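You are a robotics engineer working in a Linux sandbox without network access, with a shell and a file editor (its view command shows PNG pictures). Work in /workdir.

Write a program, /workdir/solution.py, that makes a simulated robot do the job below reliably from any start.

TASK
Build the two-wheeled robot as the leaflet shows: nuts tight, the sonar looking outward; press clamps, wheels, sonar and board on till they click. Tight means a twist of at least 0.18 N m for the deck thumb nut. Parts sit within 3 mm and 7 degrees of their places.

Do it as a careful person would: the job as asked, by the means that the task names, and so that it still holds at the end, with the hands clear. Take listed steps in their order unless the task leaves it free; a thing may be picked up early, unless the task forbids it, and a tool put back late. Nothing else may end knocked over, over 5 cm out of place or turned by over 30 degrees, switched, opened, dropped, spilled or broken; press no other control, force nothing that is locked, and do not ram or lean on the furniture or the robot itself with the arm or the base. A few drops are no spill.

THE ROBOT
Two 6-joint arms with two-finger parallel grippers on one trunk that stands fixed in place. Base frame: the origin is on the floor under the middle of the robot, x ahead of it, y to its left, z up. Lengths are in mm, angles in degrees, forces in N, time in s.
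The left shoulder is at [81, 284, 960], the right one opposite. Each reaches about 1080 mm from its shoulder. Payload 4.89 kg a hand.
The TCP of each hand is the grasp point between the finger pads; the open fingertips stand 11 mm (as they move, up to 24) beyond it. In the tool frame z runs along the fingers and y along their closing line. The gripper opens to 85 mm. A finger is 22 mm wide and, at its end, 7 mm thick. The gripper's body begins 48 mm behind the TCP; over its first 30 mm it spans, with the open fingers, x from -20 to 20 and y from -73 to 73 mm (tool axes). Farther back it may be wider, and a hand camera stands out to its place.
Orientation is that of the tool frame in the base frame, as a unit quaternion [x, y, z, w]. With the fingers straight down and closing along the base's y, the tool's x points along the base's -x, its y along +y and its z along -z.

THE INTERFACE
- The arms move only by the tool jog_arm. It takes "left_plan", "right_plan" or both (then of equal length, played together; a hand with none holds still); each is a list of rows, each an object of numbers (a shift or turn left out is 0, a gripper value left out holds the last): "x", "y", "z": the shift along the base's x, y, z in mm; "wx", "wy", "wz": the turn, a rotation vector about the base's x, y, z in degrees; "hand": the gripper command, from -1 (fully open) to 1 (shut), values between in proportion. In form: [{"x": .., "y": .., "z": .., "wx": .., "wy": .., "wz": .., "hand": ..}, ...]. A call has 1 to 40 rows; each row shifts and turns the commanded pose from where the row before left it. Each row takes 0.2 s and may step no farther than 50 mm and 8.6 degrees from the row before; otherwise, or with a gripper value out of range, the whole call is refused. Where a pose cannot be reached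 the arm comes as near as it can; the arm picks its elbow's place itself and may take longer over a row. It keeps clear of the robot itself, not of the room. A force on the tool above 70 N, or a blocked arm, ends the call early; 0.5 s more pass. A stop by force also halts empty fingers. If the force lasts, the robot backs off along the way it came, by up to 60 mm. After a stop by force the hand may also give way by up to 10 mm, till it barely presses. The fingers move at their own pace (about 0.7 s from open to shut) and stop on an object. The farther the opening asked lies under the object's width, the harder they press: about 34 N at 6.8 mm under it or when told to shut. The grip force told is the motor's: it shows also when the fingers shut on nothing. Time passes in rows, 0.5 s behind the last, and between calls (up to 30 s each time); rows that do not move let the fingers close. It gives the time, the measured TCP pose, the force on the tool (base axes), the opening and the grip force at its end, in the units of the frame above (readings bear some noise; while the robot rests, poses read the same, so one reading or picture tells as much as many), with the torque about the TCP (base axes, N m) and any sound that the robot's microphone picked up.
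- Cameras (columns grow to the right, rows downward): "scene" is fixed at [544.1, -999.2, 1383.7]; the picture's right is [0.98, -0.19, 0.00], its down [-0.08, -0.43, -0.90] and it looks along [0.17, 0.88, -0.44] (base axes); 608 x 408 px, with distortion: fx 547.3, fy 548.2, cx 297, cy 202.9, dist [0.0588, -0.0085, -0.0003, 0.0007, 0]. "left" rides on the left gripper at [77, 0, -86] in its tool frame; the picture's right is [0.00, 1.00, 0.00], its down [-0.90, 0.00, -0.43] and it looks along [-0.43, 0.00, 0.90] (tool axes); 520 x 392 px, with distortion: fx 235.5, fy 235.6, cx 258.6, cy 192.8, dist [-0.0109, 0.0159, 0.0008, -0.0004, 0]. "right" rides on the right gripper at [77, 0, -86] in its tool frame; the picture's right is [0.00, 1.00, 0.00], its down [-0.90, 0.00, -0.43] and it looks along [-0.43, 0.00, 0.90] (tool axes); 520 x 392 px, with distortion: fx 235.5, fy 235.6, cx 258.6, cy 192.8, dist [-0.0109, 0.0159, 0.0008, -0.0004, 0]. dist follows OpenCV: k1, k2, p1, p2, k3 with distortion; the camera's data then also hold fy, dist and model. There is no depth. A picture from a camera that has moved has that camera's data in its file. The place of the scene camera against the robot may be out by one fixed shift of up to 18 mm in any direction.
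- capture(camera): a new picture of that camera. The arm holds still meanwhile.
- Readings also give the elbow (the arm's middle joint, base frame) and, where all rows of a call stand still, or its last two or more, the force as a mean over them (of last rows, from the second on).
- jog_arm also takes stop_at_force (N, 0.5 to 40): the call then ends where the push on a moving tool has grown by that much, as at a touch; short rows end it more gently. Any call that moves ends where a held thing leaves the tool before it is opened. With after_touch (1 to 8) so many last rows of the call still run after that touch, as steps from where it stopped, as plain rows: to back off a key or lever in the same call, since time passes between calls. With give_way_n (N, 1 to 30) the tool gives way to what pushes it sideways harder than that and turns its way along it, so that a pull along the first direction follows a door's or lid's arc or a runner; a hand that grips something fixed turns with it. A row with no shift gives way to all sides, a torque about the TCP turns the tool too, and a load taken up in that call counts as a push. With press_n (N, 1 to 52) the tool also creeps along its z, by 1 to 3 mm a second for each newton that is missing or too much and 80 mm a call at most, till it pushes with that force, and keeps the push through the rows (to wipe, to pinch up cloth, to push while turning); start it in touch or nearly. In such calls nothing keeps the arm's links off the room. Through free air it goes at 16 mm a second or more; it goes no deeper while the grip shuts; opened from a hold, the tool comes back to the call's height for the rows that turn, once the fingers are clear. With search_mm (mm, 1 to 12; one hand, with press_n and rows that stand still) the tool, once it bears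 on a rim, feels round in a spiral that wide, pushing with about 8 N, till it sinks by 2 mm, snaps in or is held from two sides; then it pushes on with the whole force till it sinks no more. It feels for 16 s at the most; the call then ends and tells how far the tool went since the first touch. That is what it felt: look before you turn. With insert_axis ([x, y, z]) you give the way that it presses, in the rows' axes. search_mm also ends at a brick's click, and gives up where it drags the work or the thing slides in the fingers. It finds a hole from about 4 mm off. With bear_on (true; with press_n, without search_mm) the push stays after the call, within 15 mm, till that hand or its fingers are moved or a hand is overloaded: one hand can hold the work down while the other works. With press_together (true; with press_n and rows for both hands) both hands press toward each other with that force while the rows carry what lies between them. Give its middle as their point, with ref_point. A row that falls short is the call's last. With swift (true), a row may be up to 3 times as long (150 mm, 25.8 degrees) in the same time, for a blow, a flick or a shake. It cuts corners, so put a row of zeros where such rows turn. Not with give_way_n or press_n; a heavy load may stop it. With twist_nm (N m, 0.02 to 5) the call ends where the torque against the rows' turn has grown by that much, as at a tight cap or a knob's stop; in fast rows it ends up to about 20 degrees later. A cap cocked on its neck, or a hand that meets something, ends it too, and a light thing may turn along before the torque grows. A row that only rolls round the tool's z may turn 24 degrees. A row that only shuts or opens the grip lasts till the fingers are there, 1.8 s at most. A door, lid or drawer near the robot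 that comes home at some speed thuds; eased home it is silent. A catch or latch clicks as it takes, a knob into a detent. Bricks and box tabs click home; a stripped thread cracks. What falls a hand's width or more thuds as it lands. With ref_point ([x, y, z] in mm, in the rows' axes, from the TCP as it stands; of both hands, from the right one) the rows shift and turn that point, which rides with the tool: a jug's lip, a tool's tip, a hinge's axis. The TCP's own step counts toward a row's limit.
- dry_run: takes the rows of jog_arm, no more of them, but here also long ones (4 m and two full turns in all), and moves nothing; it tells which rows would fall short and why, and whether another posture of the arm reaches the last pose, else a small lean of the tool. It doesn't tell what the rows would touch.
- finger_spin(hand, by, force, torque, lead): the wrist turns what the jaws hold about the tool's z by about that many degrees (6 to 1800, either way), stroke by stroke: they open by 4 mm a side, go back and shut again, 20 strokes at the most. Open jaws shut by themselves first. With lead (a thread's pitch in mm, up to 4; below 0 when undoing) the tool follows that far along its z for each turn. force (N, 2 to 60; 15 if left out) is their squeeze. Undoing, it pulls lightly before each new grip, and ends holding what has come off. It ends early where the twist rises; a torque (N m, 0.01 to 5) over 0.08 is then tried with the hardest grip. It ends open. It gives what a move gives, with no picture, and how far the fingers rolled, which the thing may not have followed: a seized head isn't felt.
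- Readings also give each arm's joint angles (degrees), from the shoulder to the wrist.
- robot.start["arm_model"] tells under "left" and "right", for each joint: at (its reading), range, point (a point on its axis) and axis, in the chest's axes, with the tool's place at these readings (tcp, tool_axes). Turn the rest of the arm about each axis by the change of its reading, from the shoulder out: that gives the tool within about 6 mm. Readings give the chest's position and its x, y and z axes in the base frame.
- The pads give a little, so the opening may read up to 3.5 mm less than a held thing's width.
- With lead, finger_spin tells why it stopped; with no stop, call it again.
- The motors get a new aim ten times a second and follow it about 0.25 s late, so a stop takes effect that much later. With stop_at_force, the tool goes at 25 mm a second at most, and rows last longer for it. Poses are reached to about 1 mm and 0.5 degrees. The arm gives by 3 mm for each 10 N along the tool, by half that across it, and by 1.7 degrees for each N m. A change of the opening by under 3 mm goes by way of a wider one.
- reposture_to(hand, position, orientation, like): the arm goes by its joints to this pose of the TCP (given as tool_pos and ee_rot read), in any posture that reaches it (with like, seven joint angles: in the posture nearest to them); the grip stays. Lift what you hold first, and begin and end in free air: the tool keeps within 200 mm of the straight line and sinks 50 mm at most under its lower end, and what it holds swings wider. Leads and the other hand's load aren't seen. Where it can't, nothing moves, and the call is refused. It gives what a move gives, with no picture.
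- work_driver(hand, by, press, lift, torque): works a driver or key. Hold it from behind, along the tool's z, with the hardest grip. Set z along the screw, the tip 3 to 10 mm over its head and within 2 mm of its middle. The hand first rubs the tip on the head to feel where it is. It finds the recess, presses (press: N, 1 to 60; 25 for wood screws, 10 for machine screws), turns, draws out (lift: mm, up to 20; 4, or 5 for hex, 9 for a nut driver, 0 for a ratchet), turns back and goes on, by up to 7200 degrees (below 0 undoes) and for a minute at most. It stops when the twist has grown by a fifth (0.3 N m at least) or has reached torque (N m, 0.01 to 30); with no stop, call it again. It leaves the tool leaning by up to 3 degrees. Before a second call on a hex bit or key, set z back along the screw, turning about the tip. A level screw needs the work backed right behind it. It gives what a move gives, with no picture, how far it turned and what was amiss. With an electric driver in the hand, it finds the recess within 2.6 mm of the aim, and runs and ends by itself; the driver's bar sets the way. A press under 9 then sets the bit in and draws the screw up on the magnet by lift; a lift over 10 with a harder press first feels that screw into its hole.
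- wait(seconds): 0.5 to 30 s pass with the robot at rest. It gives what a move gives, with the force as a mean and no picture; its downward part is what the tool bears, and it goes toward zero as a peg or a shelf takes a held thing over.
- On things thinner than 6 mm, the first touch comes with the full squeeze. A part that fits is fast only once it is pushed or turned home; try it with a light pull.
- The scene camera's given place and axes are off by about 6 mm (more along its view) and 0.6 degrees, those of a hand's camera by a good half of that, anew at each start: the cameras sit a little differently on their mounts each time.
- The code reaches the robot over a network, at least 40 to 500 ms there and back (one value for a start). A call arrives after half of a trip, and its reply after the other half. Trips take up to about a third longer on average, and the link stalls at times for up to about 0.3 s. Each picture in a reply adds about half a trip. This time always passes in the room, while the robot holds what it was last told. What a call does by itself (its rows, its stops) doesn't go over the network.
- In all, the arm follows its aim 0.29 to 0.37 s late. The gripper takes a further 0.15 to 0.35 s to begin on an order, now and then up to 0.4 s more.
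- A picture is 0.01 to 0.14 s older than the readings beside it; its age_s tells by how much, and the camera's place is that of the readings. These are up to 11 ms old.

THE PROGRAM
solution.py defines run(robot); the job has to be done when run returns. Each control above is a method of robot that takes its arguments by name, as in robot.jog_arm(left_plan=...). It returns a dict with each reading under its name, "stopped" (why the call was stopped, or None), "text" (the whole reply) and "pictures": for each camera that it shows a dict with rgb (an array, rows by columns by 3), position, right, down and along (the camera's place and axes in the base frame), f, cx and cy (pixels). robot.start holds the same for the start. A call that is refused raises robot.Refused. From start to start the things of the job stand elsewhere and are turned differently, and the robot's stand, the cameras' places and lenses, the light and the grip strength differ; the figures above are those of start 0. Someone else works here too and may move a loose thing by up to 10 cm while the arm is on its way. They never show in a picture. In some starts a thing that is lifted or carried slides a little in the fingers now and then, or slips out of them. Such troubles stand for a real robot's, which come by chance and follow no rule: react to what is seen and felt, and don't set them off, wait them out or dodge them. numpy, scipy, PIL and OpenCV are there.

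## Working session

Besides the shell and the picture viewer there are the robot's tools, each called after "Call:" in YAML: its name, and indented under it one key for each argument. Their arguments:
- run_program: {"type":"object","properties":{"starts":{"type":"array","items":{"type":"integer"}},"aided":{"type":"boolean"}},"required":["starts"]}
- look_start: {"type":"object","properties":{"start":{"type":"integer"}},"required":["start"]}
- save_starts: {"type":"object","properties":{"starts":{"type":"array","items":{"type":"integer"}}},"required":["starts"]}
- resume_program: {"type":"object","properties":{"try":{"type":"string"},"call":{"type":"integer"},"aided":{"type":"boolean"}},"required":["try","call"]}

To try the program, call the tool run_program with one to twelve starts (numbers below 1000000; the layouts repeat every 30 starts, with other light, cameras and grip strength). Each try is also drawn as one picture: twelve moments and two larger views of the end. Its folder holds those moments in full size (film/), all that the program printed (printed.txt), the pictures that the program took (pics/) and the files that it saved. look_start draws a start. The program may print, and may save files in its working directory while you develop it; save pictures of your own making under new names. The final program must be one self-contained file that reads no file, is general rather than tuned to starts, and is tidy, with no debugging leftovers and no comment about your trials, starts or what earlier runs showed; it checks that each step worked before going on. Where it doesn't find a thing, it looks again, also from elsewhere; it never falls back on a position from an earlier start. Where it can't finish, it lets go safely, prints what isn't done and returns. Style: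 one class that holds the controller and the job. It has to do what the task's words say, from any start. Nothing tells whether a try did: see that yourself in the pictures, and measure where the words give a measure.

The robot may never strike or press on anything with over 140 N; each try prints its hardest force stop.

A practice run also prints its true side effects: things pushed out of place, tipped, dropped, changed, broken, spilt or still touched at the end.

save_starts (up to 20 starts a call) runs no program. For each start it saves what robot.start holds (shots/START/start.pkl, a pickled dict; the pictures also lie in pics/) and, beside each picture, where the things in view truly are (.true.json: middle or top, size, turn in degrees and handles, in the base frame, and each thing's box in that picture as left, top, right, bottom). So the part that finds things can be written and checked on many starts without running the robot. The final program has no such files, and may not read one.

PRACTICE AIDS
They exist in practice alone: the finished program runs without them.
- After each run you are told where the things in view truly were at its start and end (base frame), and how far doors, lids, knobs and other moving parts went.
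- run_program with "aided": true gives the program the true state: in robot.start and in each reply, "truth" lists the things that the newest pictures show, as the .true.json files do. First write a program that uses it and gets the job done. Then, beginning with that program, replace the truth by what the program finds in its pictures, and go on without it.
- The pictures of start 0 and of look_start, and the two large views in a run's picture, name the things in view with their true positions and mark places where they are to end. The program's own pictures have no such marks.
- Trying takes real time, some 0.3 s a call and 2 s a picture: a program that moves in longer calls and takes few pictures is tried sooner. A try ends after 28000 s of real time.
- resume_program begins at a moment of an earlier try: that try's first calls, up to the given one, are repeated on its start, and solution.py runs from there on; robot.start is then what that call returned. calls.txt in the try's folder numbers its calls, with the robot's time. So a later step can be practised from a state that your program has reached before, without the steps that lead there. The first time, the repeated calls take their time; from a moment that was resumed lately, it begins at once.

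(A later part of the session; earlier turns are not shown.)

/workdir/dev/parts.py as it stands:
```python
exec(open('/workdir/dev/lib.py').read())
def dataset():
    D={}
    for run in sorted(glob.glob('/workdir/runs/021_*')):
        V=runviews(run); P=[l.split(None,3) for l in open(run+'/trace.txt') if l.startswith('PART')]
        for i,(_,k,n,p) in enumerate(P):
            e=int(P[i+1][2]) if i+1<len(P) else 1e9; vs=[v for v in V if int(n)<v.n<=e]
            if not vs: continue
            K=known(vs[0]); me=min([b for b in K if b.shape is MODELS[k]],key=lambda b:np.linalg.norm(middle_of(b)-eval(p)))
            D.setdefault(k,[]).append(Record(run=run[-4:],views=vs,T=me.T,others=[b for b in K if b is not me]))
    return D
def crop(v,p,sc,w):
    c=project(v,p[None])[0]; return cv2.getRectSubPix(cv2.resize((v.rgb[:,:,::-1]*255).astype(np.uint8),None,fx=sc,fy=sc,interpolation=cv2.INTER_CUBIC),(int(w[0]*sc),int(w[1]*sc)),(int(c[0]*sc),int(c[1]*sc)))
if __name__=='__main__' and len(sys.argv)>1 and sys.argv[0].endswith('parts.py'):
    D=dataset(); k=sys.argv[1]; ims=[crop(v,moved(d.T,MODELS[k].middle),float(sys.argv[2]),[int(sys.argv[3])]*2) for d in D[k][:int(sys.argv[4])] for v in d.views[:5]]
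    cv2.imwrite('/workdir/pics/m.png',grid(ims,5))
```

Call:
run_program:
  starts: [1044,1045,1046,1047,1048,1049,1060,1062,1064,1065,1067,1072]
  aided: true

```text
start 1044: the simulator could not run this start; take another

start 1045: the simulator could not run this start; take another

start 1046: the simulator could not run this start; take another

start 1047: the program ran to its end; ended at 988 s after 254 calls; force stops 0; side effects: none; picture: runs/030_start1047/film.png
truly, at the start (base frame, mm): robot chassis middle [823.0, -8.0, 770.0], turned 8.0 degrees; drive motor middle [687.0, 163.0, 754.0], turned -91.0 degrees; deck pillar middle [664.0, 67.0, 756.0], turned 53.0 degrees; drive motor middle [675.0, -208.0, 754.0], turned -88.0 degrees; deck pillar middle [633.0, -229.0, 760.0], turned -42.0 degrees; battery pack middle [754.0, 249.0, 754.0], turned -164.0 degrees; top deck middle [680.0, 389.0, 746.0], turned 9.0 degrees; motor clamp middle [742.0, 140.0, 758.0], turned 14.0 degrees; motor clamp middle [780.0, -357.0, 756.0], turned 2.0 degrees; drive wheel middle [684.0, 280.0, 770.0], turned 72.0 degrees; drive wheel middle [675.0, -325.0, 770.0], turned 69.0 degrees; deck thumb nut middle [595.0, 261.0, 747.0], turned -106.0 degrees; deck thumb nut middle [671.0, -17.0, 747.0], turned -67.0 degrees; control board middle [860.0, -254.0, 753.0], turned -8.0 degrees; sonar head middle [712.0, -471.0, 747.0], turned -69.0 degrees; second robot tray middle [740.0, -255.0, 747.0], turned -90.0 degrees
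truly, at the end (base frame, mm): robot chassis middle [631.0, -19.0, 770.0], turned -89.0 degrees; drive motor middle [687.0, 163.0, 754.0], turned -92.0 degrees; deck pillar middle [587.0, 182.0, 756.0], turned 73.0 degrees; drive motor middle [675.0, -208.0, 754.0], turned -88.0 degrees; deck pillar middle [633.0, -229.0, 760.0], turned -42.0 degrees; battery pack middle [735.0, 179.0, 754.0], turned -168.0 degrees; top deck middle [680.0, 389.0, 746.0], turned 9.0 degrees; motor clamp middle [742.0, 140.0, 758.0], turned 14.0 degrees; motor clamp middle [780.0, -357.0, 756.0], turned 2.0 degrees; drive wheel middle [684.0, 280.0, 770.0], turned 72.0 degrees; drive wheel middle [675.0, -325.0, 770.0], turned 69.0 degrees; deck thumb nut middle [595.0, 261.0, 747.0], turned -106.0 degrees; deck thumb nut middle [584.0, 121.0, 747.0], turned -61.0 degrees; sonar head middle [712.0, -471.0, 747.0], turned -69.0 degrees; second robot tray middle [740.0, -255.0, 747.0], turned -90.0 degrees; first robot tray middle [751.0, 211.0, 747.0], turned -89.0 degrees
Setback: the battery cannot be gripped.
Setback: the battery cannot be gripped.
Setback: the battery cannot be gripped.
Setback: the battery cannot be gripped.
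Setback: the battery cannot be gripped.
Setback: the battery cannot be gripped.
Setback: the battery cannot be gripped.
Setback: the battery cannot be gripped.
Not done: battery, motor, motor, clamp, clamp, wheel, wheel, sonar, pillar, pillar, deck, nut, nut, board

start 1048: the program ran to its end; ended at 1690 s after 498 calls; force stops 0; side effects: none; picture: runs/030_start1048/film.png
truly, at the start (base frame, mm): robot chassis middle [741.0, -40.0, 770.0], turned -90.0 degrees; drive motor middle [630.0, 91.0, 754.0], turned -94.0 degrees; deck pillar middle [557.0, -144.0, 756.0], turned 7.0 degrees; drive motor middle [617.0, -273.0, 754.0], turned -75.0 degrees; deck pillar middle [647.0, -147.0, 756.0], turned 5.0 degrees; battery pack middle [535.0, 216.0, 750.0], turned -105.0 degrees; top deck middle [772.0, 204.0, 758.0], turned -178.0 degrees; motor clamp middle [567.0, 138.0, 756.0], turned 118.0 degrees; motor clamp middle [764.0, -151.0, 754.0], turned 127.0 degrees; drive wheel middle [629.0, 208.0, 770.0], turned 71.0 degrees; drive wheel middle [641.0, -387.0, 770.0], turned 81.0 degrees; deck thumb nut middle [586.0, 83.0, 751.0], turned 130.0 degrees; deck thumb nut middle [912.0, -354.0, 747.0], turned 82.0 degrees; control board middle [629.0, -505.0, 749.0], turned -129.0 degrees; sonar head middle [557.0, -405.0, 747.0], turned -11.0 degrees; first robot tray middle [694.0, 138.0, 747.0], turned -90.0 degrees
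truly, at the end (base frame, mm): robot chassis middle [608.0, -82.0, 770.0], turned -90.0 degrees; drive motor middle [607.0, -50.0, 766.0], turned 90.0 degrees; deck pillar middle [714.0, -173.0, 748.0], turned 114.0 degrees; drive motor middle [608.0, -114.0, 766.0], turned 91.0 degrees; deck pillar middle [572.0, -82.0, 768.0], turned 18.0 degrees; battery pack middle [642.0, -82.0, 762.0], turned -90.0 degrees; top deck middle [772.0, 204.0, 758.0], turned -178.0 degrees; motor clamp middle [607.0, -56.0, 767.0], turned 91.0 degrees; motor clamp middle [608.0, -108.0, 767.0], turned -89.0 degrees; drive wheel middle [607.0, -24.0, 766.0], turned 29.0 degrees; drive wheel middle [608.0, -140.0, 766.0], turned 167.0 degrees; deck thumb nut middle [586.0, 83.0, 751.0], turned 130.0 degrees; deck thumb nut middle [912.0, -354.0, 747.0], turned 82.0 degrees; control board middle [629.0, -505.0, 749.0], turned -129.0 degrees; sonar head middle [536.0, -82.0, 771.0], turned -89.0 degrees; second robot tray middle [690.0, -305.0, 747.0], turned -78.0 degrees
Setback: the pillar slipped out of the fingers.
Setback: the pillar cannot be gripped.
Setback: the pillar cannot be gripped.
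Setback: the pillar cannot be gripped.
Setback: the pillar cannot be gripped.
Setback: the pillar cannot be gripped.
Setback: the pillar cannot be gripped.
Setback: the pillar cannot be gripped.
Not done: pillar, deck, nut, nut, board

start 1049: the program ran to its end; ended at 3104 s after 839 calls; force stops 0; side effects: none; picture: runs/030_start1049/film.png
truly, at the start (base frame, mm): robot chassis middle [660.0, -32.0, 770.0], turned 146.0 degrees; drive motor middle [625.0, 148.0, 754.0], turned -91.0 degrees; deck pillar middle [584.0, 136.0, 760.0], turned 79.0 degrees; drive motor middle [631.0, -214.0, 754.0], turned -87.0 degrees; deck pillar middle [793.0, 60.0, 756.0], turned 170.0 degrees; battery pack middle [725.0, 214.0, 754.0], turned -39.0 degrees; top deck middle [742.0, 327.0, 754.0], turned 160.0 degrees; motor clamp middle [864.0, 203.0, 754.0], turned -168.0 degrees; motor clamp middle [688.0, -318.0, 758.0], turned -4.0 degrees; drive wheel middle [625.0, 265.0, 770.0], turned 70.0 degrees; drive wheel middle [630.0, -331.0, 770.0], turned 68.0 degrees; deck thumb nut middle [525.0, 159.0, 747.0], turned 115.0 degrees; deck thumb nut middle [530.0, -244.0, 747.0], turned 87.0 degrees; control board middle [662.0, -377.0, 752.0], turned -101.0 degrees; sonar head middle [878.0, -338.0, 747.0], turned 39.0 degrees; second robot tray middle [695.0, -261.0, 747.0], turned -90.0 degrees
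truly, at the end (base frame, mm): robot chassis middle [588.0, -29.0, 770.0], turned -93.0 degrees; drive motor middle [589.0, 3.0, 766.0], turned 87.0 degrees; deck pillar middle [551.0, -27.0, 768.0], turned 78.0 degrees; drive motor middle [586.0, -61.0, 766.0], turned 45.0 degrees; deck pillar middle [652.0, -32.0, 768.0], turned 171.0 degrees; battery pack middle [622.0, -30.0, 762.0], turned -93.0 degrees; top deck middle [601.0, -30.0, 790.0], turned 87.0 degrees; motor clamp middle [589.0, -3.0, 767.0], turned 88.0 degrees; motor clamp middle [586.0, -55.0, 767.0], turned 87.0 degrees; drive wheel middle [591.0, 29.0, 766.0], turned 27.0 degrees; drive wheel middle [585.0, -86.0, 766.0], turned 2.0 degrees; deck thumb nut middle [552.0, -27.0, 796.0], turned 95.0 degrees; deck thumb nut middle [651.0, -32.0, 796.0], turned 88.0 degrees; control board middle [601.0, -30.0, 800.0], turned -93.0 degrees; sonar head middle [516.0, -25.0, 771.0], turned -94.0 degrees; second robot tray middle [695.0, -261.0, 747.0], turned -90.0 degrees
Setback: the nut does not go in.
Setback: the nut does not go in.

start 1060: the program ran to its end; ended at 2617 s after 681 calls; force stops 0; side effects: none; picture: runs/030_start1060/film.png
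truly, at the start (base frame, mm): robot chassis middle [879.0, 18.0, 770.0], turned 90.0 degrees; drive motor middle [775.0, 198.0, 754.0], turned -91.0 degrees; deck pillar middle [828.0, 443.0, 756.0], turned -33.0 degrees; drive motor middle [786.0, -155.0, 754.0], turned -88.0 degrees; deck pillar middle [688.0, -259.0, 756.0], turned 44.0 degrees; battery pack middle [785.0, 382.0, 750.0], turned -13.0 degrees; top deck middle [929.0, 303.0, 758.0], turned -15.0 degrees; motor clamp middle [703.0, 128.0, 754.0], turned 10.0 degrees; motor clamp middle [885.0, -337.0, 754.0], turned -122.0 degrees; drive wheel middle [775.0, 315.0, 770.0], turned 70.0 degrees; drive wheel middle [785.0, -271.0, 770.0], turned 69.0 degrees; deck thumb nut middle [692.0, 360.0, 747.0], turned 106.0 degrees; deck thumb nut middle [734.0, -46.0, 747.0], turned 76.0 degrees; control board middle [712.0, 52.0, 749.0], turned 153.0 degrees; sonar head middle [827.0, -398.0, 747.0], turned 37.0 degrees; first robot tray middle [840.0, 245.0, 747.0], turned -90.0 degrees
truly, at the end (base frame, mm): robot chassis middle [741.0, 21.0, 770.0], turned -97.0 degrees; drive motor middle [745.0, 52.0, 766.0], turned 42.0 degrees; drive motor middle [737.0, -12.0, 766.0], turned 83.0 degrees; top deck middle [755.0, 19.0, 790.0], turned -97.0 degrees; motor clamp middle [744.0, 46.0, 767.0], turned -97.0 degrees; motor clamp middle [738.0, -5.0, 767.0], turned -97.0 degrees; drive wheel middle [748.0, 78.0, 766.0], turned -4.0 degrees; drive wheel middle [735.0, -38.0, 766.0], turned 19.0 degrees; deck thumb nut middle [805.0, 13.0, 796.0], turned 86.0 degrees; deck thumb nut middle [705.0, 25.0, 796.0], turned 66.0 degrees; control board middle [755.0, 19.0, 800.0], turned 83.0 degrees;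 sonar head middle [670.0, 29.0, 770.0], turned -97.0 degrees

start 1062: the program ran to its end; ended at 2190 s after 640 calls; force stops 0; side effects: none; picture: runs/030_start1062/film.png
truly, at the start (base frame, mm): robot chassis middle [842.0, 20.0, 770.0], turned -64.0 degrees; drive motor middle [725.0, 198.0, 754.0], turned -90.0 degrees; deck pillar middle [653.0, 312.0, 756.0], turned -132.0 degrees; drive motor middle [725.0, -159.0, 754.0], turned -87.0 degrees; deck pillar middle [734.0, -398.0, 756.0], turned 116.0 degrees; battery pack middle [634.0, 235.0, 750.0], turned 22.0 degrees; top deck middle [905.0, 298.0, 757.0], turned 72.0 degrees; motor clamp middle [671.0, 86.0, 754.0], turned 168.0 degrees; motor clamp middle [684.0, -3.0, 754.0], turned 13.0 degrees; drive wheel middle [725.0, 315.0, 770.0], turned 70.0 degrees; drive wheel middle [725.0, -275.0, 770.0], turned 69.0 degrees; deck thumb nut middle [707.0, 403.0, 747.0], turned -56.0 degrees; deck thumb nut middle [968.0, -272.0, 747.0], turned 172.0 degrees; control board middle [826.0, -324.0, 752.0], turned 84.0 degrees; sonar head middle [640.0, -202.0, 747.0], turned -141.0 degrees; first robot tray middle [790.0, 245.0, 747.0], turned -90.0 degrees
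truly, at the end (base frame, mm): robot chassis middle [687.0, 23.0, 770.0], turned -89.0 degrees; drive motor middle [687.0, 55.0, 766.0], turned 88.0 degrees; deck pillar middle [651.0, 22.0, 768.0], turned -130.0 degrees; drive motor middle [688.0, -10.0, 766.0], turned 91.0 degrees; deck pillar middle [751.0, 25.0, 768.0], turned 133.0 degrees; battery pack middle [722.0, 23.0, 762.0], turned -89.0 degrees; top deck middle [700.0, 23.0, 790.0], turned 91.0 degrees; motor clamp middle [687.0, 49.0, 767.0], turned 91.0 degrees; drive wheel middle [687.0, 81.0, 766.0], turned 179.0 degrees; drive wheel middle [688.0, -36.0, 766.0], turned 8.0 degrees; deck thumb nut middle [651.0, 22.0, 796.0], turned -98.0 degrees; deck thumb nut middle [751.0, 24.0, 796.0], turned -166.0 degrees; control board middle [700.0, 23.0, 800.0], turned 91.0 degrees; sonar head middle [615.0, 22.0, 770.0], turned -88.0 degrees; first robot tray middle [790.0, 245.0, 747.0], turned -90.0 degrees; second robot tray middle [790.0, -205.0, 747.0], turned -90.0 degrees

start 1064: the program ran to its end; ended at 2449 s after 660 calls; force stops 0; side effects: none; picture: runs/030_start1064/film.png
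truly, at the start (base frame, mm): robot chassis middle [838.0, 58.0, 770.0], turned -89.0 degrees; drive motor middle [725.0, 198.0, 754.0], turned -92.0 degrees; deck pillar middle [634.0, -85.0, 756.0], turned 13.0 degrees; drive motor middle [725.0, -158.0, 754.0], turned -88.0 degrees; deck pillar middle [724.0, -25.0, 756.0], turned 104.0 degrees; battery pack middle [630.0, 222.0, 750.0], turned 68.0 degrees; top deck middle [815.0, 277.0, 755.0], turned 21.0 degrees; motor clamp middle [636.0, 160.0, 754.0], turned -159.0 degrees; motor clamp middle [677.0, -53.0, 754.0], turned 27.0 degrees; drive wheel middle [725.0, 315.0, 770.0], turned 71.0 degrees; drive wheel middle [725.0, -275.0, 770.0], turned 69.0 degrees; deck thumb nut middle [632.0, 8.0, 747.0], turned -176.0 degrees; deck thumb nut middle [827.0, -111.0, 751.0], turned 111.0 degrees; control board middle [836.0, -399.0, 749.0], turned 139.0 degrees; sonar head middle [737.0, -88.0, 749.0], turned 177.0 degrees; second robot tray middle [790.0, -205.0, 747.0], turned -90.0 degrees
truly, at the end (base frame, mm): robot chassis middle [679.0, 34.0, 770.0], turned -88.0 degrees; drive motor middle [678.0, 66.0, 766.0], turned 92.0 degrees; deck pillar middle [643.0, 33.0, 768.0], turned -15.0 degrees; drive motor middle [680.0, 2.0, 766.0], turned 92.0 degrees; deck pillar middle [744.0, 36.0, 768.0], turned 85.0 degrees; battery pack middle [714.0, 35.0, 762.0], turned 92.0 degrees; top deck middle [694.0, 34.0, 790.0], turned 92.0 degrees; motor clamp middle [679.0, 60.0, 767.0], turned 92.0 degrees; drive wheel middle [677.0, 92.0, 766.0], turned 174.0 degrees; drive wheel middle [681.0, -24.0, 766.0], turned 11.0 degrees; deck thumb nut middle [643.0, 33.0, 796.0], turned -172.0 degrees; deck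 thumb nut middle [743.0, 36.0, 796.0], turned 44.0 degrees; control board middle [694.0, 34.0, 800.0], turned 92.0 degrees; sonar head middle [607.0, 31.0, 771.0], turned -88.0 degrees; first robot tray middle [790.0, 245.0, 747.0], turned -90.0 degrees; second robot tray middle [790.0, -205.0, 747.0], turned -90.0 degrees

start 1065: the program ran to its end; ended at 2369 s after 629 calls; force stops 0; side effects: none; picture: runs/030_start1065/film.png
truly, at the start (base frame, mm): robot chassis middle [806.0, -108.0, 770.0], turned 79.0 degrees; drive motor middle [725.0, 98.0, 754.0], turned -95.0 degrees; deck pillar middle [922.0, -141.0, 756.0], turned -49.0 degrees; drive motor middle [744.0, -262.0, 754.0], turned -87.0 degrees; deck pillar middle [715.0, -316.0, 760.0], turned -170.0 degrees; battery pack middle [651.0, -14.0, 750.0], turned -6.0 degrees; top deck middle [647.0, 123.0, 754.0], turned 19.0 degrees; motor clamp middle [761.0, 315.0, 754.0], turned 5.0 degrees; motor clamp middle [648.0, -66.0, 754.0], turned -54.0 degrees; drive wheel middle [725.0, 215.0, 770.0], turned 71.0 degrees; drive wheel middle [743.0, -379.0, 770.0], turned 68.0 degrees; deck thumb nut middle [762.0, 22.0, 747.0], turned -90.0 degrees; deck thumb nut middle [799.0, -227.0, 751.0], turned 165.0 degrees; control board middle [638.0, -138.0, 749.0], turned 135.0 degrees; sonar head middle [635.0, -235.0, 747.0], turned -69.0 degrees; first robot tray middle [790.0, 145.0, 747.0], turned -90.0 degrees
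truly, at the end (base frame, mm): robot chassis middle [694.0, -85.0, 770.0], turned -91.0 degrees; drive motor middle [694.0, -53.0, 766.0], turned 89.0 degrees; deck pillar middle [758.0, -86.0, 768.0], turned -65.0 degrees; drive motor middle [693.0, -117.0, 766.0], turned 91.0 degrees; deck pillar middle [658.0, -84.0, 768.0], turned -167.0 degrees; battery pack middle [729.0, -86.0, 762.0], turned 89.0 degrees; top deck middle [708.0, -85.0, 790.0], turned 88.0 degrees; motor clamp middle [695.0, -59.0, 767.0], turned -91.0 degrees; motor clamp middle [694.0, -111.0, 767.0], turned 89.0 degrees; drive wheel middle [695.0, -27.0, 766.0], turned 30.0 degrees; drive wheel middle [693.0, -143.0, 766.0], turned 2.0 degrees; deck thumb nut middle [658.0, -85.0, 796.0], turned -164.0 degrees; deck thumb nut middle [758.0, -86.0, 796.0], turned 97.0 degrees; control board middle [708.0, -85.0, 800.0], turned 88.0 degrees; sonar head middle [622.0, -84.0, 770.0], turned -91.0 degrees; second robot tray middle [808.0, -309.0, 747.0], turned -90.0 degrees

start 1067: the program ran to its end; ended at 2366 s after 674 calls; force stops 0; side effects: none; picture: runs/030_start1067/film.png
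truly, at the start (base frame, mm): robot chassis middle [720.0, -130.0, 770.0], turned -90.0 degrees; drive motor middle [637.0, 59.0, 754.0], turned -86.0 degrees; deck pillar middle [669.0, 73.0, 760.0], turned -156.0 degrees; drive motor middle [617.0, -323.0, 754.0], turned -72.0 degrees; deck pillar middle [561.0, -178.0, 756.0], turned -118.0 degrees; battery pack middle [581.0, -124.0, 750.0], turned 15.0 degrees; top deck middle [795.0, 190.0, 758.0], turned -91.0 degrees; motor clamp middle [818.0, -40.0, 754.0], turned 79.0 degrees; motor clamp middle [771.0, -196.0, 751.0], turned -147.0 degrees; drive wheel middle [628.0, 175.0, 770.0], turned 75.0 degrees; drive wheel middle [641.0, -437.0, 770.0], turned 80.0 degrees; deck thumb nut middle [552.0, 95.0, 747.0], turned -18.0 degrees; deck thumb nut middle [611.0, -403.0, 751.0], turned -165.0 degrees; control board middle [618.0, -475.0, 753.0], turned 103.0 degrees; sonar head middle [738.0, -350.0, 751.0], turned -155.0 degrees; second robot tray middle [690.0, -355.0, 747.0], turned -78.0 degrees
truly, at the end (base frame, mm): robot chassis middle [668.0, -111.0, 770.0], turned -91.0 degrees; drive motor middle [669.0, -78.0, 766.0], turned 89.0 degrees; deck pillar middle [733.0, -112.0, 768.0], turned 178.0 degrees; drive motor middle [668.0, -143.0, 766.0], turned 91.0 degrees; deck pillar middle [633.0, -110.0, 768.0], turned -128.0 degrees; battery pack middle [704.0, -111.0, 762.0], turned -91.0 degrees; top deck middle [682.0, -110.0, 790.0], turned -91.0 degrees; motor clamp middle [669.0, -85.0, 767.0], turned 88.0 degrees; motor clamp middle [668.0, -137.0, 767.0], turned -92.0 degrees; drive wheel middle [670.0, -53.0, 766.0], turned 168.0 degrees; drive wheel middle [667.0, -168.0, 766.0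], turned 177.0 degrees; deck thumb nut middle [632.0, -110.0, 796.0], turned -69.0 degrees; deck thumb nut middle [732.0, -112.0, 796.0], turned -130.0 degrees; control board middle [682.0, -110.0, 800.0], turned 88.0 degrees; sonar head middle [596.0, -109.0, 769.0], turned -91.0 degrees; second robot tray middle [690.0, -355.0, 747.0], turned -78.0 degrees

start 1072: the program ran to its end; ended at 2545 s after 658 calls; force stops 0; side effects: none; picture: runs/030_start1072/film.png
truly, at the start (base frame, mm): robot chassis middle [865.0, -58.0, 770.0], turned 104.0 degrees; drive motor middle [775.0, 148.0, 754.0], turned -90.0 degrees; deck pillar middle [717.0, -91.0, 756.0], turned 20.0 degrees; drive motor middle [775.0, -208.0, 754.0], turned -88.0 degrees; deck pillar middle [954.0, -222.0, 760.0], turned 42.0 degrees; battery pack middle [684.0, 213.0, 750.0], turned -45.0 degrees; top deck middle [947.0, 303.0, 757.0], turned -63.0 degrees; motor clamp middle [947.0, 118.0, 758.0], turned 93.0 degrees; motor clamp middle [749.0, -282.0, 758.0], turned -80.0 degrees; drive wheel middle [775.0, 265.0, 770.0], turned 70.0 degrees; drive wheel middle [775.0, -325.0, 770.0], turned 69.0 degrees; deck thumb nut middle [787.0, 57.0, 747.0], turned -143.0 degrees; deck thumb nut middle [846.0, -216.0, 751.0], turned -89.0 degrees; control board middle [967.0, -341.0, 752.0], turned 160.0 degrees; sonar head middle [689.0, -14.0, 747.0], turned -134.0 degrees; first robot tray middle [840.0, 195.0, 747.0], turned -90.0 degrees
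truly, at the end (base frame, mm): robot chassis middle [734.0, -35.0, 770.0], turned -92.0 degrees; drive motor middle [735.0, -3.0, 766.0], turned 49.0 degrees; deck pillar middle [698.0, -34.0, 768.0], turned -11.0 degrees; deck pillar middle [799.0, -38.0, 768.0], turned 26.0 degrees; battery pack middle [769.0, -36.0, 762.0], turned -92.0 degrees; top deck middle [748.0, -36.0, 790.0], turned -92.0 degrees; motor clamp middle [735.0, -9.0, 767.0], turned 88.0 degrees; motor clamp middle [734.0, -61.0, 767.0], turned 89.0 degrees; drive wheel middle [736.0, 23.0, 766.0], turned 7.0 degrees; drive wheel middle [732.0, -93.0, 766.0], turned 172.0 degrees; deck thumb nut middle [699.0, -34.0, 796.0], turned -124.0 degrees; deck thumb nut middle [798.0, -37.0, 796.0], turned -30.0 degrees; control board middle [748.0, -36.0, 800.0], turned 89.0 degrees; sonar head middle [662.0, -33.0, 771.0], turned -91.0 degrees
```

```bash
cd /workdir; ls runs | grep 030_; ls runs/030_start1044 2>/dev/null; python dev/sum.py 030_ 2>&1 | sed 's/the twist at the wrist rose to the torque asked for/OK/g; s/stopped in row [0-9]* ([a-z]* hand): the held thing left the tool;/left/g'
```

```text
030_start1044
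030_start1045
030_start1046
030_start1047
030_start1048
030_start1049
030_start1060
030_start1062
030_start1064
030_start1065
030_start1067
030_start1072
pics
printed.txt
solution.py
trace.txt
030_start1044 
030_start1045 
030_start1046 
030_start1047 | prep#76 Pl:nut put 2 Pl:pil put 2 Pr:cha put 2 | batt#138 Pl s.80 !!battery cannot be gripped#160 (…) |end t988 calls 254 pics 68 real 5657 cpu 3265
030_start1048 | prep#68 Pr:pil put 2 Pr:pil put 2 Pr:cha put 2 | batt#129 Pl 0 | moto#155 Pr 1 | moto#184 Pl 6 1 | clam#220 Prg0.9 h3/3 SNAP 0 | clam#243 Pl8>0g0.9 SNAP 0 | whee#268 Pr 2 st SNAP -1 | whee#302 Pl 2 st SNAP -1 | sona#336 Prg1.8 put 5 Pr50>40 h2/3 6 SNAP prT | pill#388 Pr -1 | pill#415 Pr [left] !!pillar slipped out of fing#432 (…) |end t1690 calls 498 pics 130 real 4905 cpu 1529
030_start1049 | prep#74 Pr:cha put 2 | batt#102 Pl 0 | moto#128 Pr 1 | moto#155 Pl s.72 Plg0.9 6 1 | clam#199 Prg0.9 12 SNAP 0 | clam#231 Pl10>10g0.9 SNAP 0 | whee#255 Pr 2 st SNAP -1 | whee#287 Pl 2 st SNAP -1 | sona#321 Pr put 2 Pr40>50 h2/1 6 SNAP prT | pill#379 Pl h2/3 44 h3/3 0 | pill#410 Pl -0 | deck#437 Pl5>10g2.7 1 | nut#464 Pl h2/3 6 7 5 7 7 2 6 7 7 2 2 7 7 5 !!nut does not go in#549 put 4 | nut#564 Pl h3/2 7 5 2 7 7 2 7 7 7 2 5 7 7 7 !!nut does not go in#653 put 4 | nut#664 Pl h3/2 7 6 7 7 8 6 h2/1 1 2 st [OK 385.0] | nut#753 Pr -0 1 st [OK 354.0] | boar#806 Pr7>0g1.8 SNAP 1 |end t3104 calls 839 pics 219 real 5274 cpu 269
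030_start1060 | prep#73 Pl:boa put 2 Pr:nut put 2 Pl:cha10>10g0.9 put 2 | batt#134 Pl 1 | moto#158 Pr 1 | moto#185 Pl 1 | clam#213 Prg0.9 SNAP 0 | clam#241 Plg0.9 12 SNAP 1 | whee#269 Pr 1 st SNAP -1 | whee#302 Pl 3 st 7 7 6 7 8 8 14 8 8 SNAP -1 | sona#393 Pr put 3 Pl50>40 h1/3 5 SNAP prT | pill#453 Pr 0 | pill#480 Pl 0 | deck#505 Pl 1 | nut#530 Pr -0 3 st [OK 446.0] | nut#597 Pl 1 2 st [OK 151.0] | boar#651 Pl SNAP 2 |end t2617 calls 681 pics 158 real 5014 cpu 189
030_start1062 | prep#72 Pr:cla s.79 Pl:cla put 3 Pl:cla put 3 Pl:cha put 2 | batt#142 Plg0.9 put 3 Pl 1 | moto#182 Pr 6 1 | moto#212 Pl h1/1 1 | clam#236 Plg0.9 SNAP 0 | clam#261 Plg0.9 SNAP 1 | whee#289 Pr 2 st SNAP -1 | whee#324 Pl 2 st SNAP -1 | sona#359 Pl50>40g0.9 h1/5 9 8 8 5 SNAP prT | pill#407 Pl 1 | pill#432 Pr 0 | deck#460 Pl 0 | nut#487 Pl 1 2 st [OK 355.0] | nut#541 Pr10>10 3 0 2 st [OK 355.0] | boar#601 Pr10>0 4 SNAP 2 |end t2190 calls 640 pics 153 real 4411 cpu 202
030_start1064 | prep#74 Pr:cla put 2 Pr:nut put 2 Pr:pil put 2 Pl:cha put 2 | batt#158 Pl 1 | moto#181 Pr 1 | moto#207 Pl 1 | clam#234 Prg0.9 12 SNAP 1 | clam#265 Plg0.9 SNAP 0 | whee#289 Pr 2 st SNAP -2 | whee#329 Pl 3 st SNAP -1 | sona#367 Pr9>0g1.8 put 1 Pr50>40 h1/4 8 5 SNAP prT | pill#426 Pr h1/1 1 | pill#454 Pr h2/1 -2 | deck#484 Pl9>0 1 | nut#511 s.76 Pr -0 1 st [OK 394.0] | nut#572 Pr h1/1 1 3 st [OK 399.0] | boar#630 Pr SNAP 2 |end t2449 calls 660 pics 145 real 4534 cpu 187
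030_start1065 | prep#68 Pl:bat put 3 Pr:boa put 1 Pr:cla put 2 Pr:cha put 2 | batt#152 Pl 0 | moto#178 Pr s.73 Pr 1 | moto#220 Pl 1 | clam#246 Prg0.9 SNAP 1 | clam#269 Plg0.9 SNAP 0 | whee#293 Pr 2 st SNAP -1 | whee#325 Pl 3 st SNAP -1 | sona#366 Pr40>50 h2/0 5 SNAP prT | pill#402 Pr 0 | pill#431 Pr 0 | deck#457 Pl12>0 1 | nut#484 Prg2.7 1 1 st [OK 375.0] | nut#539 Pr 1 2 st [OK 380.0] | boar#596 Pr 4 SNAP prT |end t2369 calls 629 pics 141 real 4317 cpu 182
030_start1067 | prep#151 Pr:bat put 3 Pr:cha put 2 | batt#191 Pr h2/1 0 | moto#216 Pr 1 | moto#242 Plg2.7 put 3 Pl 2 | clam#285 Pr40>50 SNAP 0 | clam#310 Prg0.9 SNAP 0 | whee#332 Pr 2 st SNAP -1 | whee#368 Pl 2 st SNAP -0 | sona#403 Pr50>40 h1/3 5 SNAP prT | pill#441 Pr 1 | pill#466 Pr 0 | deck#501 Pl 0 | nut#526 Pl6>0 h0/4 -0 1 st [OK 375.0] | nut#580 Pr h1/0 1 2 st [OK 376.0] | boar#639 Pr 5 4 SNAP prT |end t2366 calls 674 pics 160 real 4410 cpu 283
030_start1072 | prep#74 Pl:son put 2 Pl:nut put 2 Pr:pil put 2 Pr:cha10>10g0.9 put 2 | batt#158 Pl10>10g1.8 0 | moto#184 Pr 1 | moto#210 Pl 1 | clam#235 Prg0.9 12 12 12 12 SNAP 0 | clam#283 Pl30>30 SNAP 0 | whee#306 Pr 2 st SNAP -1 | whee#342 Pl 2 st SNAP -1 | sona#376 Pr50>40 h1/4 8 5 SNAP prT | pill#415 Pr -0 | pill#440 Pr10>10 h1/0 1 | deck#467 Plg2.7 0 | nut#497 Pl -0 1 st [OK 151.0] | nut#555 Pr 3 0 2 st [OK 186.0] | boar#617 Pr19>20g3.6 h2/1 6 6 SNAP 2 |end t2544 calls 658 pics 152 real 4580 cpu 202
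```

```bash
cd /workdir && for s in 1044 1045 1046; do echo == $s; ls runs/030_start$s/pics | wc -l; ls -la --time-style=full-iso runs/030_start$s | tail -4; tail -3 runs/030_start$s/trace.txt | cut -c1-150; head -c 400 runs/030_start$s/printed.txt; done; free -g; df -h /workdir | tail -1; cat /sys/fs/cgroup/memory.max /sys/fs/cgroup/memory.events 2>/dev/null
```

```text
== 1044
50
drwxr-xr-x  2 agent agent  4096 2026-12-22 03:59:32.965323513 +0000 pics
-rw-r--r--  1 agent agent     0 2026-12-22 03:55:48.176742383 +0000 printed.txt
-rw-r--r--  1 agent agent 81671 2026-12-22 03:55:46.946458134 +0000 solution.py
-rw-r--r--  1 agent agent   216 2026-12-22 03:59:45.792748234 +0000 trace.txt
  search chassis 16 ('0.47', '[820.2 69.6 4.3|0.1 -0.1 -1.2]') 11s
  search deck 16 ('0.83', '[899.9 338.1 11.2|-0.0 1.1 95.2]') 1s
  search battery 16 ('0.79', '[880.7 -33.0 10.0|-0.1 -0.2 108.6]') 1s
== 1045
50
drwxr-xr-x  2 agent agent  4096 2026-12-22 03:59:33.012747919 +0000 pics
-rw-r--r--  1 agent agent     0 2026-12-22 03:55:48.918024240 +0000 printed.txt
-rw-r--r--  1 agent agent 81671 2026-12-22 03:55:47.795607210 +0000 solution.py
-rw-r--r--  1 agent agent   285 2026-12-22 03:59:46.000748239 +0000 trace.txt
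  search deck 16 ('0.77', '[918.9 293.5 10.5|4.6 8.5 26.2]') 1s
  search battery 16 ('0.72', '[649.7 -6.0 10.8|0.3 1.1 -165.9]') 1s
  search board 16 ('0.71', '[694.5 -104.6 -0.3|-0.4 -0.2 178.8]') 1s
== 1046
38
drwxr-xr-x  2 agent agent  4096 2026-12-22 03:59:27.532971408 +0000 pics
-rw-r--r--  1 agent agent     0 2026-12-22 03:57:41.016745162 +0000 printed.txt
-rw-r--r--  1 agent agent 81671 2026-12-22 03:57:39.830007272 +0000 solution.py
-rw-r--r--  1 agent agent    14 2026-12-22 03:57:49.964745382 +0000 trace.txt
t0 #0 survey 
               total        used        free      shared  buff/cache   available
Mem:               3           0           3           0           0           3
Swap:              0           0           0
/dev/vda        252G  4.0G   78G   5% /
```

```bash
cd /workdir && sed -n '/do_step batt/,$p' runs/030_start1047/trace.txt | head -14 | cut -c1-200; sed -n '/#415 do_step/,$p' runs/030_start1048/trace.txt | head -24 | cut -c1-200; sed -n '/#464 do_step/,$p' runs/030_start1049/trace.txt | head -34 | cut -c1-170
```

```text
t368 #138 do_step battery
  #146 refine battery True [753.9 249.2 14.8|-0.2 -2.3 106.7] d0.1 ['0.82', '0.70'] truth[0.1, -0.2, -0.8]
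  #146 pick battery left w50 g0.0 cost1.5 lean 2>0 roll -69>26 open 66>60
  #150 refine battery False [753.9 249.2 14.8|-0.2 -2.3 106.7] d0.0 ['0.82', '0.70', '0.02'] truth[-18.9, -70.2, -0.8]
  #156 refine battery False [753.9 249.2 14.8|-0.2 -2.3 106.7] d0.0 ['0.01', '0.01'] truth[-18.9, -70.2, -0.8]
  search battery 2 ('0.80', '[734.5 179.3 15.5|1.2 1.1 101.8]') 0s
  #160 refine battery True [734.7 179.3 15.0|0.0 0.0 102.0] d0.5 ['0.81', '0.70'] truth[0.3, -0.3, -1.0]
  #160 SETBACK the battery cannot be gripped
  #169 chassis True [0.03 0.00 0.00|0.0 -0.0 0.0] 0.73 truth[-0.9, 0.4, 0.0]
t485 #169 do_step battery
  #175 refine battery True [734.6 179.2 15.1|0.1 -1.8 102.2] d0.2 ['0.80', '0.73'] truth[0.4, -0.2, -1.1]
  #175 SETBACK the battery cannot be gripped
  #181 chassis True [0.09 -0.09 0.00|-0.0 0.0 -0.0] 0.73 truth[-0.8, 0.4, -0.0]
t556 #181 do_step battery
t1186 #415 do_step pillar
  #424 refine pillar True [711.8 -262.9 19.9|-0.0 0.0 -2.6] d0.5 ['0.66', '0.62'] truth[0.2, -0.1, 0.1]
  #424 pick pillar right w16 g0.0 cost1.2 lean 0>0 roll -5>-17 open 32>26
  #427 refine pillar True [711.8 -262.9 19.7|0.0 0.0 -2.7] d0.1 ['0.65', '0.61', '0.51'] truth[0.2, -0.1, 0.3]
   #432 stopped stopped in row 9 (right hand): the held thing left the tool; the commanded pose is now the measured one 
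  #432 SETBACK the pillar slipped out of the fingers
  #437 chassis True [0.19 0.19 -0.00|0.0 0.0 -0.0] 0.71 truth[0.4, -0.3, 0.0]
t1252 #437 do_step pillar
  #441 refine pillar False [669.4 -82.2 16.0|0.0 0.0 0.0] d0.0 ['0.04', '0.04'] truth[-97.4, 0.2, 12.0]
  search pillar 2 ('0.61', '[714.3 -172.4 8.7|171.3 -87.6 -146.8]') 4s
  #447 refine pillar True [714.0 -172.4 8.9|63.6 -90.0 -40.3] d0.4 ['0.73', '0.67'] truth[0.0, -0.6, -0.9]
  #447 SETBACK the pillar cannot be gripped
  #451 chassis True [0.20 0.01 -0.00|-0.0 0.0 -0.0] 0.71 truth[0.6, -0.3, 0.0]
t1337 #451 do_step pillar
  #455 refine pillar True [713.9 -172.5 8.5|71.1 -90.0 -47.5] d0.4 ['0.76', '0.69'] truth[0.1, -0.5, -0.5]
  #455 SETBACK the pillar cannot be gripped
  #459 chassis True [0.01 -0.24 0.00|0.0 -0.0 -0.0] 0.71 truth[0.6, -0.6, 0.0]
t1396 #459 do_step pillar
  #464 refine pillar True [713.9 -172.6 8.6|62.4 -90.0 -38.9] d0.1 ['0.76', '0.71'] truth[0.1, -0.4, -0.6]
  #464 SETBACK the pillar cannot be gripped
  #468 chassis True [0.12 0.17 0.00|-0.0 0.0 0.0] 0.73 truth[0.7, -0.4, 0.0]
t1458 #468 do_step pillar
  #472 refine pillar True [714.0 -172.6 8.5|63.7 -90.0 -40.2] d0.1 ['0.75', '0.70'] truth[0.0, -0.4, -0.5]
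  #472 SETBACK the pillar cannot be gripped
t1567 #464 do_step nut
  #470 refine nut True [524.9 158.7 6.8|-0.0 0.0 -3.2] d0.5 ['0.63', '0.70'] truth[0.1, 0.3, 0.2]
  #470 pick nut left w26 g0.0 cost1.0 lean 0>0 roll 12>-1 open 42>36
  #473 refine nut True [524.9 158.7 6.9|-0.0 0.0 -3.8] d0.1 ['0.61', '0.71', '0.65'] truth[0.1, 0.3, 0.1]
  #481 hold [-1.24, 0.34, -2.08] [0.1, -2.5, 0.1] ['0.51', '0.46'] truth[-1.5, 0.5, -1.4]
  #481 chassis True [-0.13 -0.12 0.00|0.0 0.0 -0.0] 0.74 truth[-0.7, -0.5, -0.0]
  #483 feel 7.5 [0.4, -0.7, 7.5] [0.5, 0.9, 0.2] [0.0, 0.01, 0.0] True 26.2
  #486 hold [0.0, 0.0, 0.0] [0.0, 0.0, -0.0] ['0.48', '0.51'] truth[-1.2, 0.8, -2.3]
  #486 chassis True [0.88 -0.24 0.00|0.0 -0.0 -0.3] 0.71 truth[-0.8, 0.2, -0.0]
  #488 feel 8.8 [-0.2, 0.6, 8.8] [-0.5, 0.1, -0.1] [-0.02, 0.01, -0.01] True 26.2
  #491 hold [0.0, 0.0, 0.0] [0.0, 0.0, -0.0] ['0.47', '0.48'] truth[-1.0, 1.0, -2.1]
  #491 chassis True [0.14 -0.11 -0.00|-0.0 0.0 -0.0] 0.72 truth[-0.7, 0.1, -0.0]
  #493 feel 7.4 [0.3, -0.5, 7.4] [0.4, 0.6, -0.7] [0.01, -0.01, -0.04] True 26.2
  #496 hold [0.0, 0.0, 0.0] [0.0, -0.0, -0.0] ['0.44', '0.50'] truth[-1.8, 1.5, -1.7]
  #496 chassis True [0.38 -0.30 -0.00|-0.0 0.0 -0.1] 0.75 truth[-0.3, -0.2, -0.0]
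  #498 feel 9.0 [-0.6, 0.2, 9.0] [-0.1, -0.3, 0.9] [-0.01, 0.0, -0.01] True 26.2
  #501 hold [0.0, -0.0, 0.0] [-0.0, -0.0, 0.0] ['0.51', '0.47'] truth[-1.5, 1.5, -1.9]
  #501 chassis True [-0.01 0.13 0.00|0.0 -0.0 0.1] 0.71 truth[-0.3, -0.1, -0.0]
  #503 feel 9.1 [0.4, -0.2, 9.1] [0.0, 0.5, 0.7] [0.0, 0.04, 0.0] True 26.2
  #506 hold [0.0, -0.0, 0.0] [-0.0, -0.0, 0.0] ['0.48', '0.46'] truth[-2.0, 1.5, -1.6]
  #506 chassis True [-0.07 -0.13 -0.00|-0.0 -0.0 -0.1] 0.75 truth[-0.4, -0.2, -0.0]
  #508 feel 3.7 [0.1, -0.4, 3.8] [0.2, -0.1, 0.4] [-0.01, -0.02, 0.01] True 26.2
  #511 hold [0.0, 0.0, 0.0] [-0.0, 0.0, -0.0] ['0.40', '0.49'] truth[-1.5, 1.5, -1.9]
  #511 chassis True [1.80 -1.24 -0.00|-0.0 -0.0 0.2] 0.74 truth[-0.6, -0.5, -0.0]
  #513 feel 7.7 [1.0, 0.2, 7.8] [-0.1, -0.4, -0.5] [-0.02, 0.0, 0.03] True 26.2
  #516 hold [0.0, 0.0, 0.0] [0.0, 0.0, -0.0] ['0.49', '0.51'] truth[-1.9, 0.7, -1.8]
  #516 chassis True [2.07 -0.89 0.00|0.0 0.0 -0.4] 0.74 truth[-0.5, -0.4, -0.0]
  #518 feel 8.8 [-0.8, 0.5, 8.9] [0.7, 0.2, 0.5] [0.02, 0.01, 0.0] True 26.2
  #521 hold [0.0, -0.0, -0.0] [-0.0, -0.0, -0.0] ['0.45', '0.44'] truth[-1.7, 0.6, -1.7]
  #521 chassis True [-0.03 -0.01 0.00|-0.0 -0.0 -0.0] 0.73 truth[-0.6, -0.4, -0.0]
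  #523 feel 9.0 [-0.3, 0.1, 9.0] [0.3, 0.0, -0.6] [0.01, 0.01, 0.03] True 26.2
  #526 hold [0.0, 0.0, 0.0] [-0.0, 0.0, -0.0] ['0.49', '0.45'] truth[-2.0, 0.7, -1.6]
  #526 chassis True [-0.01 0.19 -0.00|0.0 0.0 0.1] 0.72 truth[-0.6, -0.2, -0.0]
  #528 feel 3.9 [-0.2, -0.6, 3.9] [0.6, -1.3, 1.3] [-0.03, -0.06, 0.0] True 26.2
```

```bash
cd /workdir && sed -n '/#235 do_step/,/#283 do_step/p' runs/030_start1072/trace.txt | grep -E 'feel|hold|chassis' | cut -c1-150; sed -n '/#302 do_step/,/#393 do_step/p' runs/030_start1060/trace.txt | grep -E 'feel|hold|chassis|refine|pick' | cut -c1-150; cat dev/held.py; cat dev/holdtest.py
```

```text
  #259 hold [0.44, -0.82, -0.12] [1.0, 0.6, 0.8] ['0.57', '0.65'] truth[-0.6, 0.6, -0.3]
  #259 chassis True [-0.17 -0.12 -0.00|0.0 0.0 0.3] 0.70 truth[0.2, -0.1, -0.0]
  #261 feel 14.0 [0.2, 0.9, 14.0] [0.3, -0.1, 1.2] [-0.05, -0.06, -0.02] True 28.2
  #264 hold [0.0, 0.0, 0.0] [0.0, -0.0, -0.0] ['0.52', '0.67'] truth[0.0, 0.1, -0.2]
  #264 chassis True [0.00 -0.04 0.00|0.0 0.0 -0.1] 0.70 truth[0.2, -0.1, -0.0]
  #266 feel 14.0 [-0.6, 1.0, 14.0] [0.6, -0.2, 0.5] [0.03, 0.02, 0.01] True 28.2
  #269 hold [0.0, 0.0, 0.0] [0.0, -0.0, 0.0] ['0.46', '0.67'] truth[-0.2, 0.3, -0.5]
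  #269 chassis True [0.02 0.10 -0.00|-0.0 -0.0 0.0] 0.70 truth[0.2, -0.0, -0.0]
  #271 feel 14.1 [0.4, -0.6, 14.1] [-0.4, -0.3, 1.2] [0.03, -0.02, -0.02] True 28.2
  #274 hold [0.0, 0.0, 0.0] [0.0, -0.0, -0.0] ['0.51', '0.67'] truth[-0.3, -0.2, -0.3]
  #274 chassis True [-0.08 0.00 0.00|0.0 0.0 -0.0] 0.70 truth[0.1, -0.0, -0.0]
  #276 feel 14.1 [-1.2, -0.1, 14.1] [1.4, 0.5, 2.6] [-0.05, -0.02, -0.01] True 28.2
  #279 hold [0.0, -0.0, -0.0] [-0.0, 0.0, 0.0] ['0.50', '0.66'] truth[-0.2, 0.4, -0.4]
  #279 chassis True [0.41 -0.13 -0.00|-0.0 0.0 -0.1] 0.68 truth[-0.5, -0.1, -0.0]
  #281 feel 2.3 [0.4, -0.1, 2.3] [-0.2, 0.4, 0.0] [-0.1, -0.06, 0.0] True 28.2
  #311 refine wheel True [774.9 315.3 30.4|0.0 0.0 -0.2] d0.6 ['0.78', '0.82'] truth[0.1, -0.3, -0.4]
  #311 pick wheel left w52 g0.0 cost1.6 lean 0>0 roll -93>-73 open 68>62
  #314 refine wheel True [775.0 315.1 30.6|0.0 0.0 0.1] d0.3 ['0.76', '0.79', '0.76'] truth[0.0, -0.1, -0.6]
  #324 hold [-0.55, 0.46, -0.32] [0.1, 0.4, 0.1] ['0.56', '0.64'] truth[-0.0, 0.3, -1.4]
  #324 chassis True [-0.54 -0.57 -0.00|0.0 0.0 0.0] 0.71 truth[-0.4, -0.7, -0.0]
  #329 chassis True [0.23 -0.00 -0.00|0.0 0.0 -0.0] 0.68 truth[-0.1, -0.7, -0.0]
  #331 feel 4.6 [0.6, 0.2, 4.6] [0.8, 1.5, 0.5] [-0.01, 0.0, 0.01] True 0.2
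  #334 chassis True [-0.20 0.39 0.00|0.0 0.0 0.3] 0.60 truth[0.7, -0.3, -0.0]
  #336 feel 8.7 [0.0, 8.7, 0.7] [-0.6, -1.6, 2.0] [-0.04, 0.0, -0.01] True 51.9
  #339 chassis True [-0.72 0.08 0.00|0.0 0.0 -0.0] 0.60 truth[-0.1, -0.2, -0.0]
  #341 feel 9.1 [-0.7, 9.1, 0.5] [0.4, -1.3, 2.4] [-0.02, -0.01, 0.01] True 51.9
  #344 chassis True [-0.04 0.06 0.00|-0.0 0.0 -0.0] 0.62 truth[-0.1, -0.1, -0.0]
  #346 feel 8.2 [0.2, 8.2, -0.2] [0.2, -1.6, 4.9] [-0.06, 0.03, -0.02] True 51.9
  #349 chassis True [-0.14 0.01 -0.00|0.0 -0.0 -0.0] 0.61 truth[0.8, -0.1, -0.0]
  #353 feel 9.4 [0.3, 9.3, 1.8] [0.0, 0.1, 0.5] [0.02, 0.02, -0.02] True 51.9
  #356 chassis True [-0.09 0.02 -0.00|-0.0 0.0 0.0] 0.61 truth[0.7, -0.1, -0.0]
  #360 feel 9.8 [-0.5, 9.8, 0.7] [1.6, -0.2, 1.4] [-0.03, -0.06, 0.03] True 51.9
  #363 chassis True [0.02 0.24 -0.00|0.0 -0.0 0.1] 0.61 truth[0.7, -0.9, -0.0]
  #366 feel 9.6 [0.4, 9.6, 0.8] [-1.4, -0.5, 4.3] [-0.03, 0.0, 0.0] True 51.9
  #369 chassis True [-0.01 -0.07 0.00|0.0 0.0 -0.0] 0.61 truth[0.7, -0.9, -0.0]
  #371 feel 16.5 [0.8, 16.5, -0.5] [0.5, 0.9, 0.3] [0.0, 0.02, -0.03] True 51.9
  #374 chassis True [-0.07 0.00 -0.00|-0.0 -0.0 0.0] 0.61 truth[0.6, -0.9, -0.0]
  #378 feel 9.5 [0.3, 9.5, 1.5] [0.2, 0.5, 0.2] [-0.01, -0.04, 0.03] True 51.9
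  #381 chassis True [-0.05 0.01 -0.00|-0.0 -0.0 0.0] 0.60 truth[0.6, -0.9, -0.0]
  #385 feel 10.1 [-0.1, 10.1, 1.8] [0.0, -0.2, 0.1] [-0.01, -0.01, 0.04] True 51.9
  #388 chassis True [-0.09 0.02 -0.00|-0.0 -0.0 0.0] 0.59 truth[0.5, -0.9, -0.0]
  #390 feel 0.9 [-0.1, 0.9, 0.0] [0.0, 5.1, 1.6] [0.05, 0.0, -0.02] False 51.9
# held.py scale WxH run:n ... : overlay of the load, plain and marked
exec(open('/workdir/dev/parts.py').read().split("if __name__")[0])
sc=float(sys.argv[1]); w=[int(v) for v in sys.argv[2].split('x')]; ims=[]
for a in sys.argv[3:]:
    r,n=a.split(':'); v=oneview(glob.glob('/workdir/runs/*'+r+'*')[-1],int(n)); k,H=v.m['load']; K=known(v)
    b=min([b for b in K if b.shape is MODELS[k]],key=lambda b:np.linalg.norm(middle_of(b)-v.tool[:3,3]))
    oh=body(hand_model(round(v.m['other'][1]),True),v.m['other'][0])
    im=overlay(v,[b],sc,w,fingers=True,block=[oh]+[c for c in K if c is not b]); cv2.putText(im,a,(3,12),0,.45,(255,0,255),1); ims.append(im)
cv2.imwrite('/workdir/pics/m.png',grid(ims,int(1600//(w[0]*sc))))
exec(open('/workdir/dev/lib.py').read())
NM={'battery':'pack','sonar':'head'}
def cases(pattern):
    for run in sorted(glob.glob('/workdir/runs/'+pattern)):
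        L=pickle.load(open(run+'/log.pkl','rb'))['views']; F=_files(run); last=None
        ns=[int(l.split()[0][1:]) for l in open(run+'/trace.txt') if ' hold ' in l]
        for i,m in enumerate(L):
            if m['n'] in ns and L[i-1]['load'] and L[i-1]['n']==m['n']-1 and (last is None or m['n']-last>12):
                last=m['n']; V=[_mk(L[i-1],F[i-1]),_mk(m,F[i])]; k,H=V[0].m['load']; K=known(V[0])
                b=min([b for b in K if b.shape is MODELS[k]],key=lambda b:np.linalg.norm(middle_of(b)-V[0].tool[:3,3]))
                tr=[np.array(t['centre'])-(0,0,740) for v in V for t in v.c['truth'] if t['name'].endswith(NM.get(k,k))]
                yield run[-13:],m['n'],k,V,b,[c for c in K if c is not b],min(tr,key=lambda c:np.linalg.norm(c-middle_of(b))) if tr else None
def refit(shape,T0,views,others):
    tool=views[0].tool; pads = tool @ shift(z=tip_length(views[0].m['width']) - 5)
    def merit(T):
        return np.sqrt(np.prod([edge_agreement(shape,T,v,others)[0]+.05 for v in views]))-0.005*np.linalg.norm(rotation_vector(inverse(T0)@T))
    starts = [pads @ shift(x,0,z) @ turn(EY, angle) @ inverse(pads) @ T0 for x,z, angle in itertools.product((-3,0,3),(-4,0, 5), (0, -12, 12))]
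    fits = [fit(shape, start, views, (2, 0.3, 3, 1, 6, 1), others, axes=tool[:3, :3]) for start in starts]
    T=max(fits,key=merit); return T,merit(T),merit(T0)
if __name__=='__main__':
  for run,n,k,V,b,O,tr in cases(sys.argv[1]):
    T,m1,m0=refit(b.shape,b.T,V,O); tool=V[0].tool[:3,:3]
    e=lambda T:((tr-moved(T,b.shape.middle))@tool).round(1).tolist() if tr is not None else None
    S=V[0].tool@shift(1,0,4)@turn(EY,9)@inverse(V[0].tool)@T; T2,m2,m3=refit(b.shape,S,V,O)
    print(run,n,k,'%.2f>%.2f'%(m0,m1),e(b.T),e(T),(rotation_vector(T@inverse(b.T))@tool).round(0).tolist(),'| %.2f>%.2f'%(m3,m2),e(T2),(rotation_vector(T2@inverse(T))@tool).round(0)[1])
```

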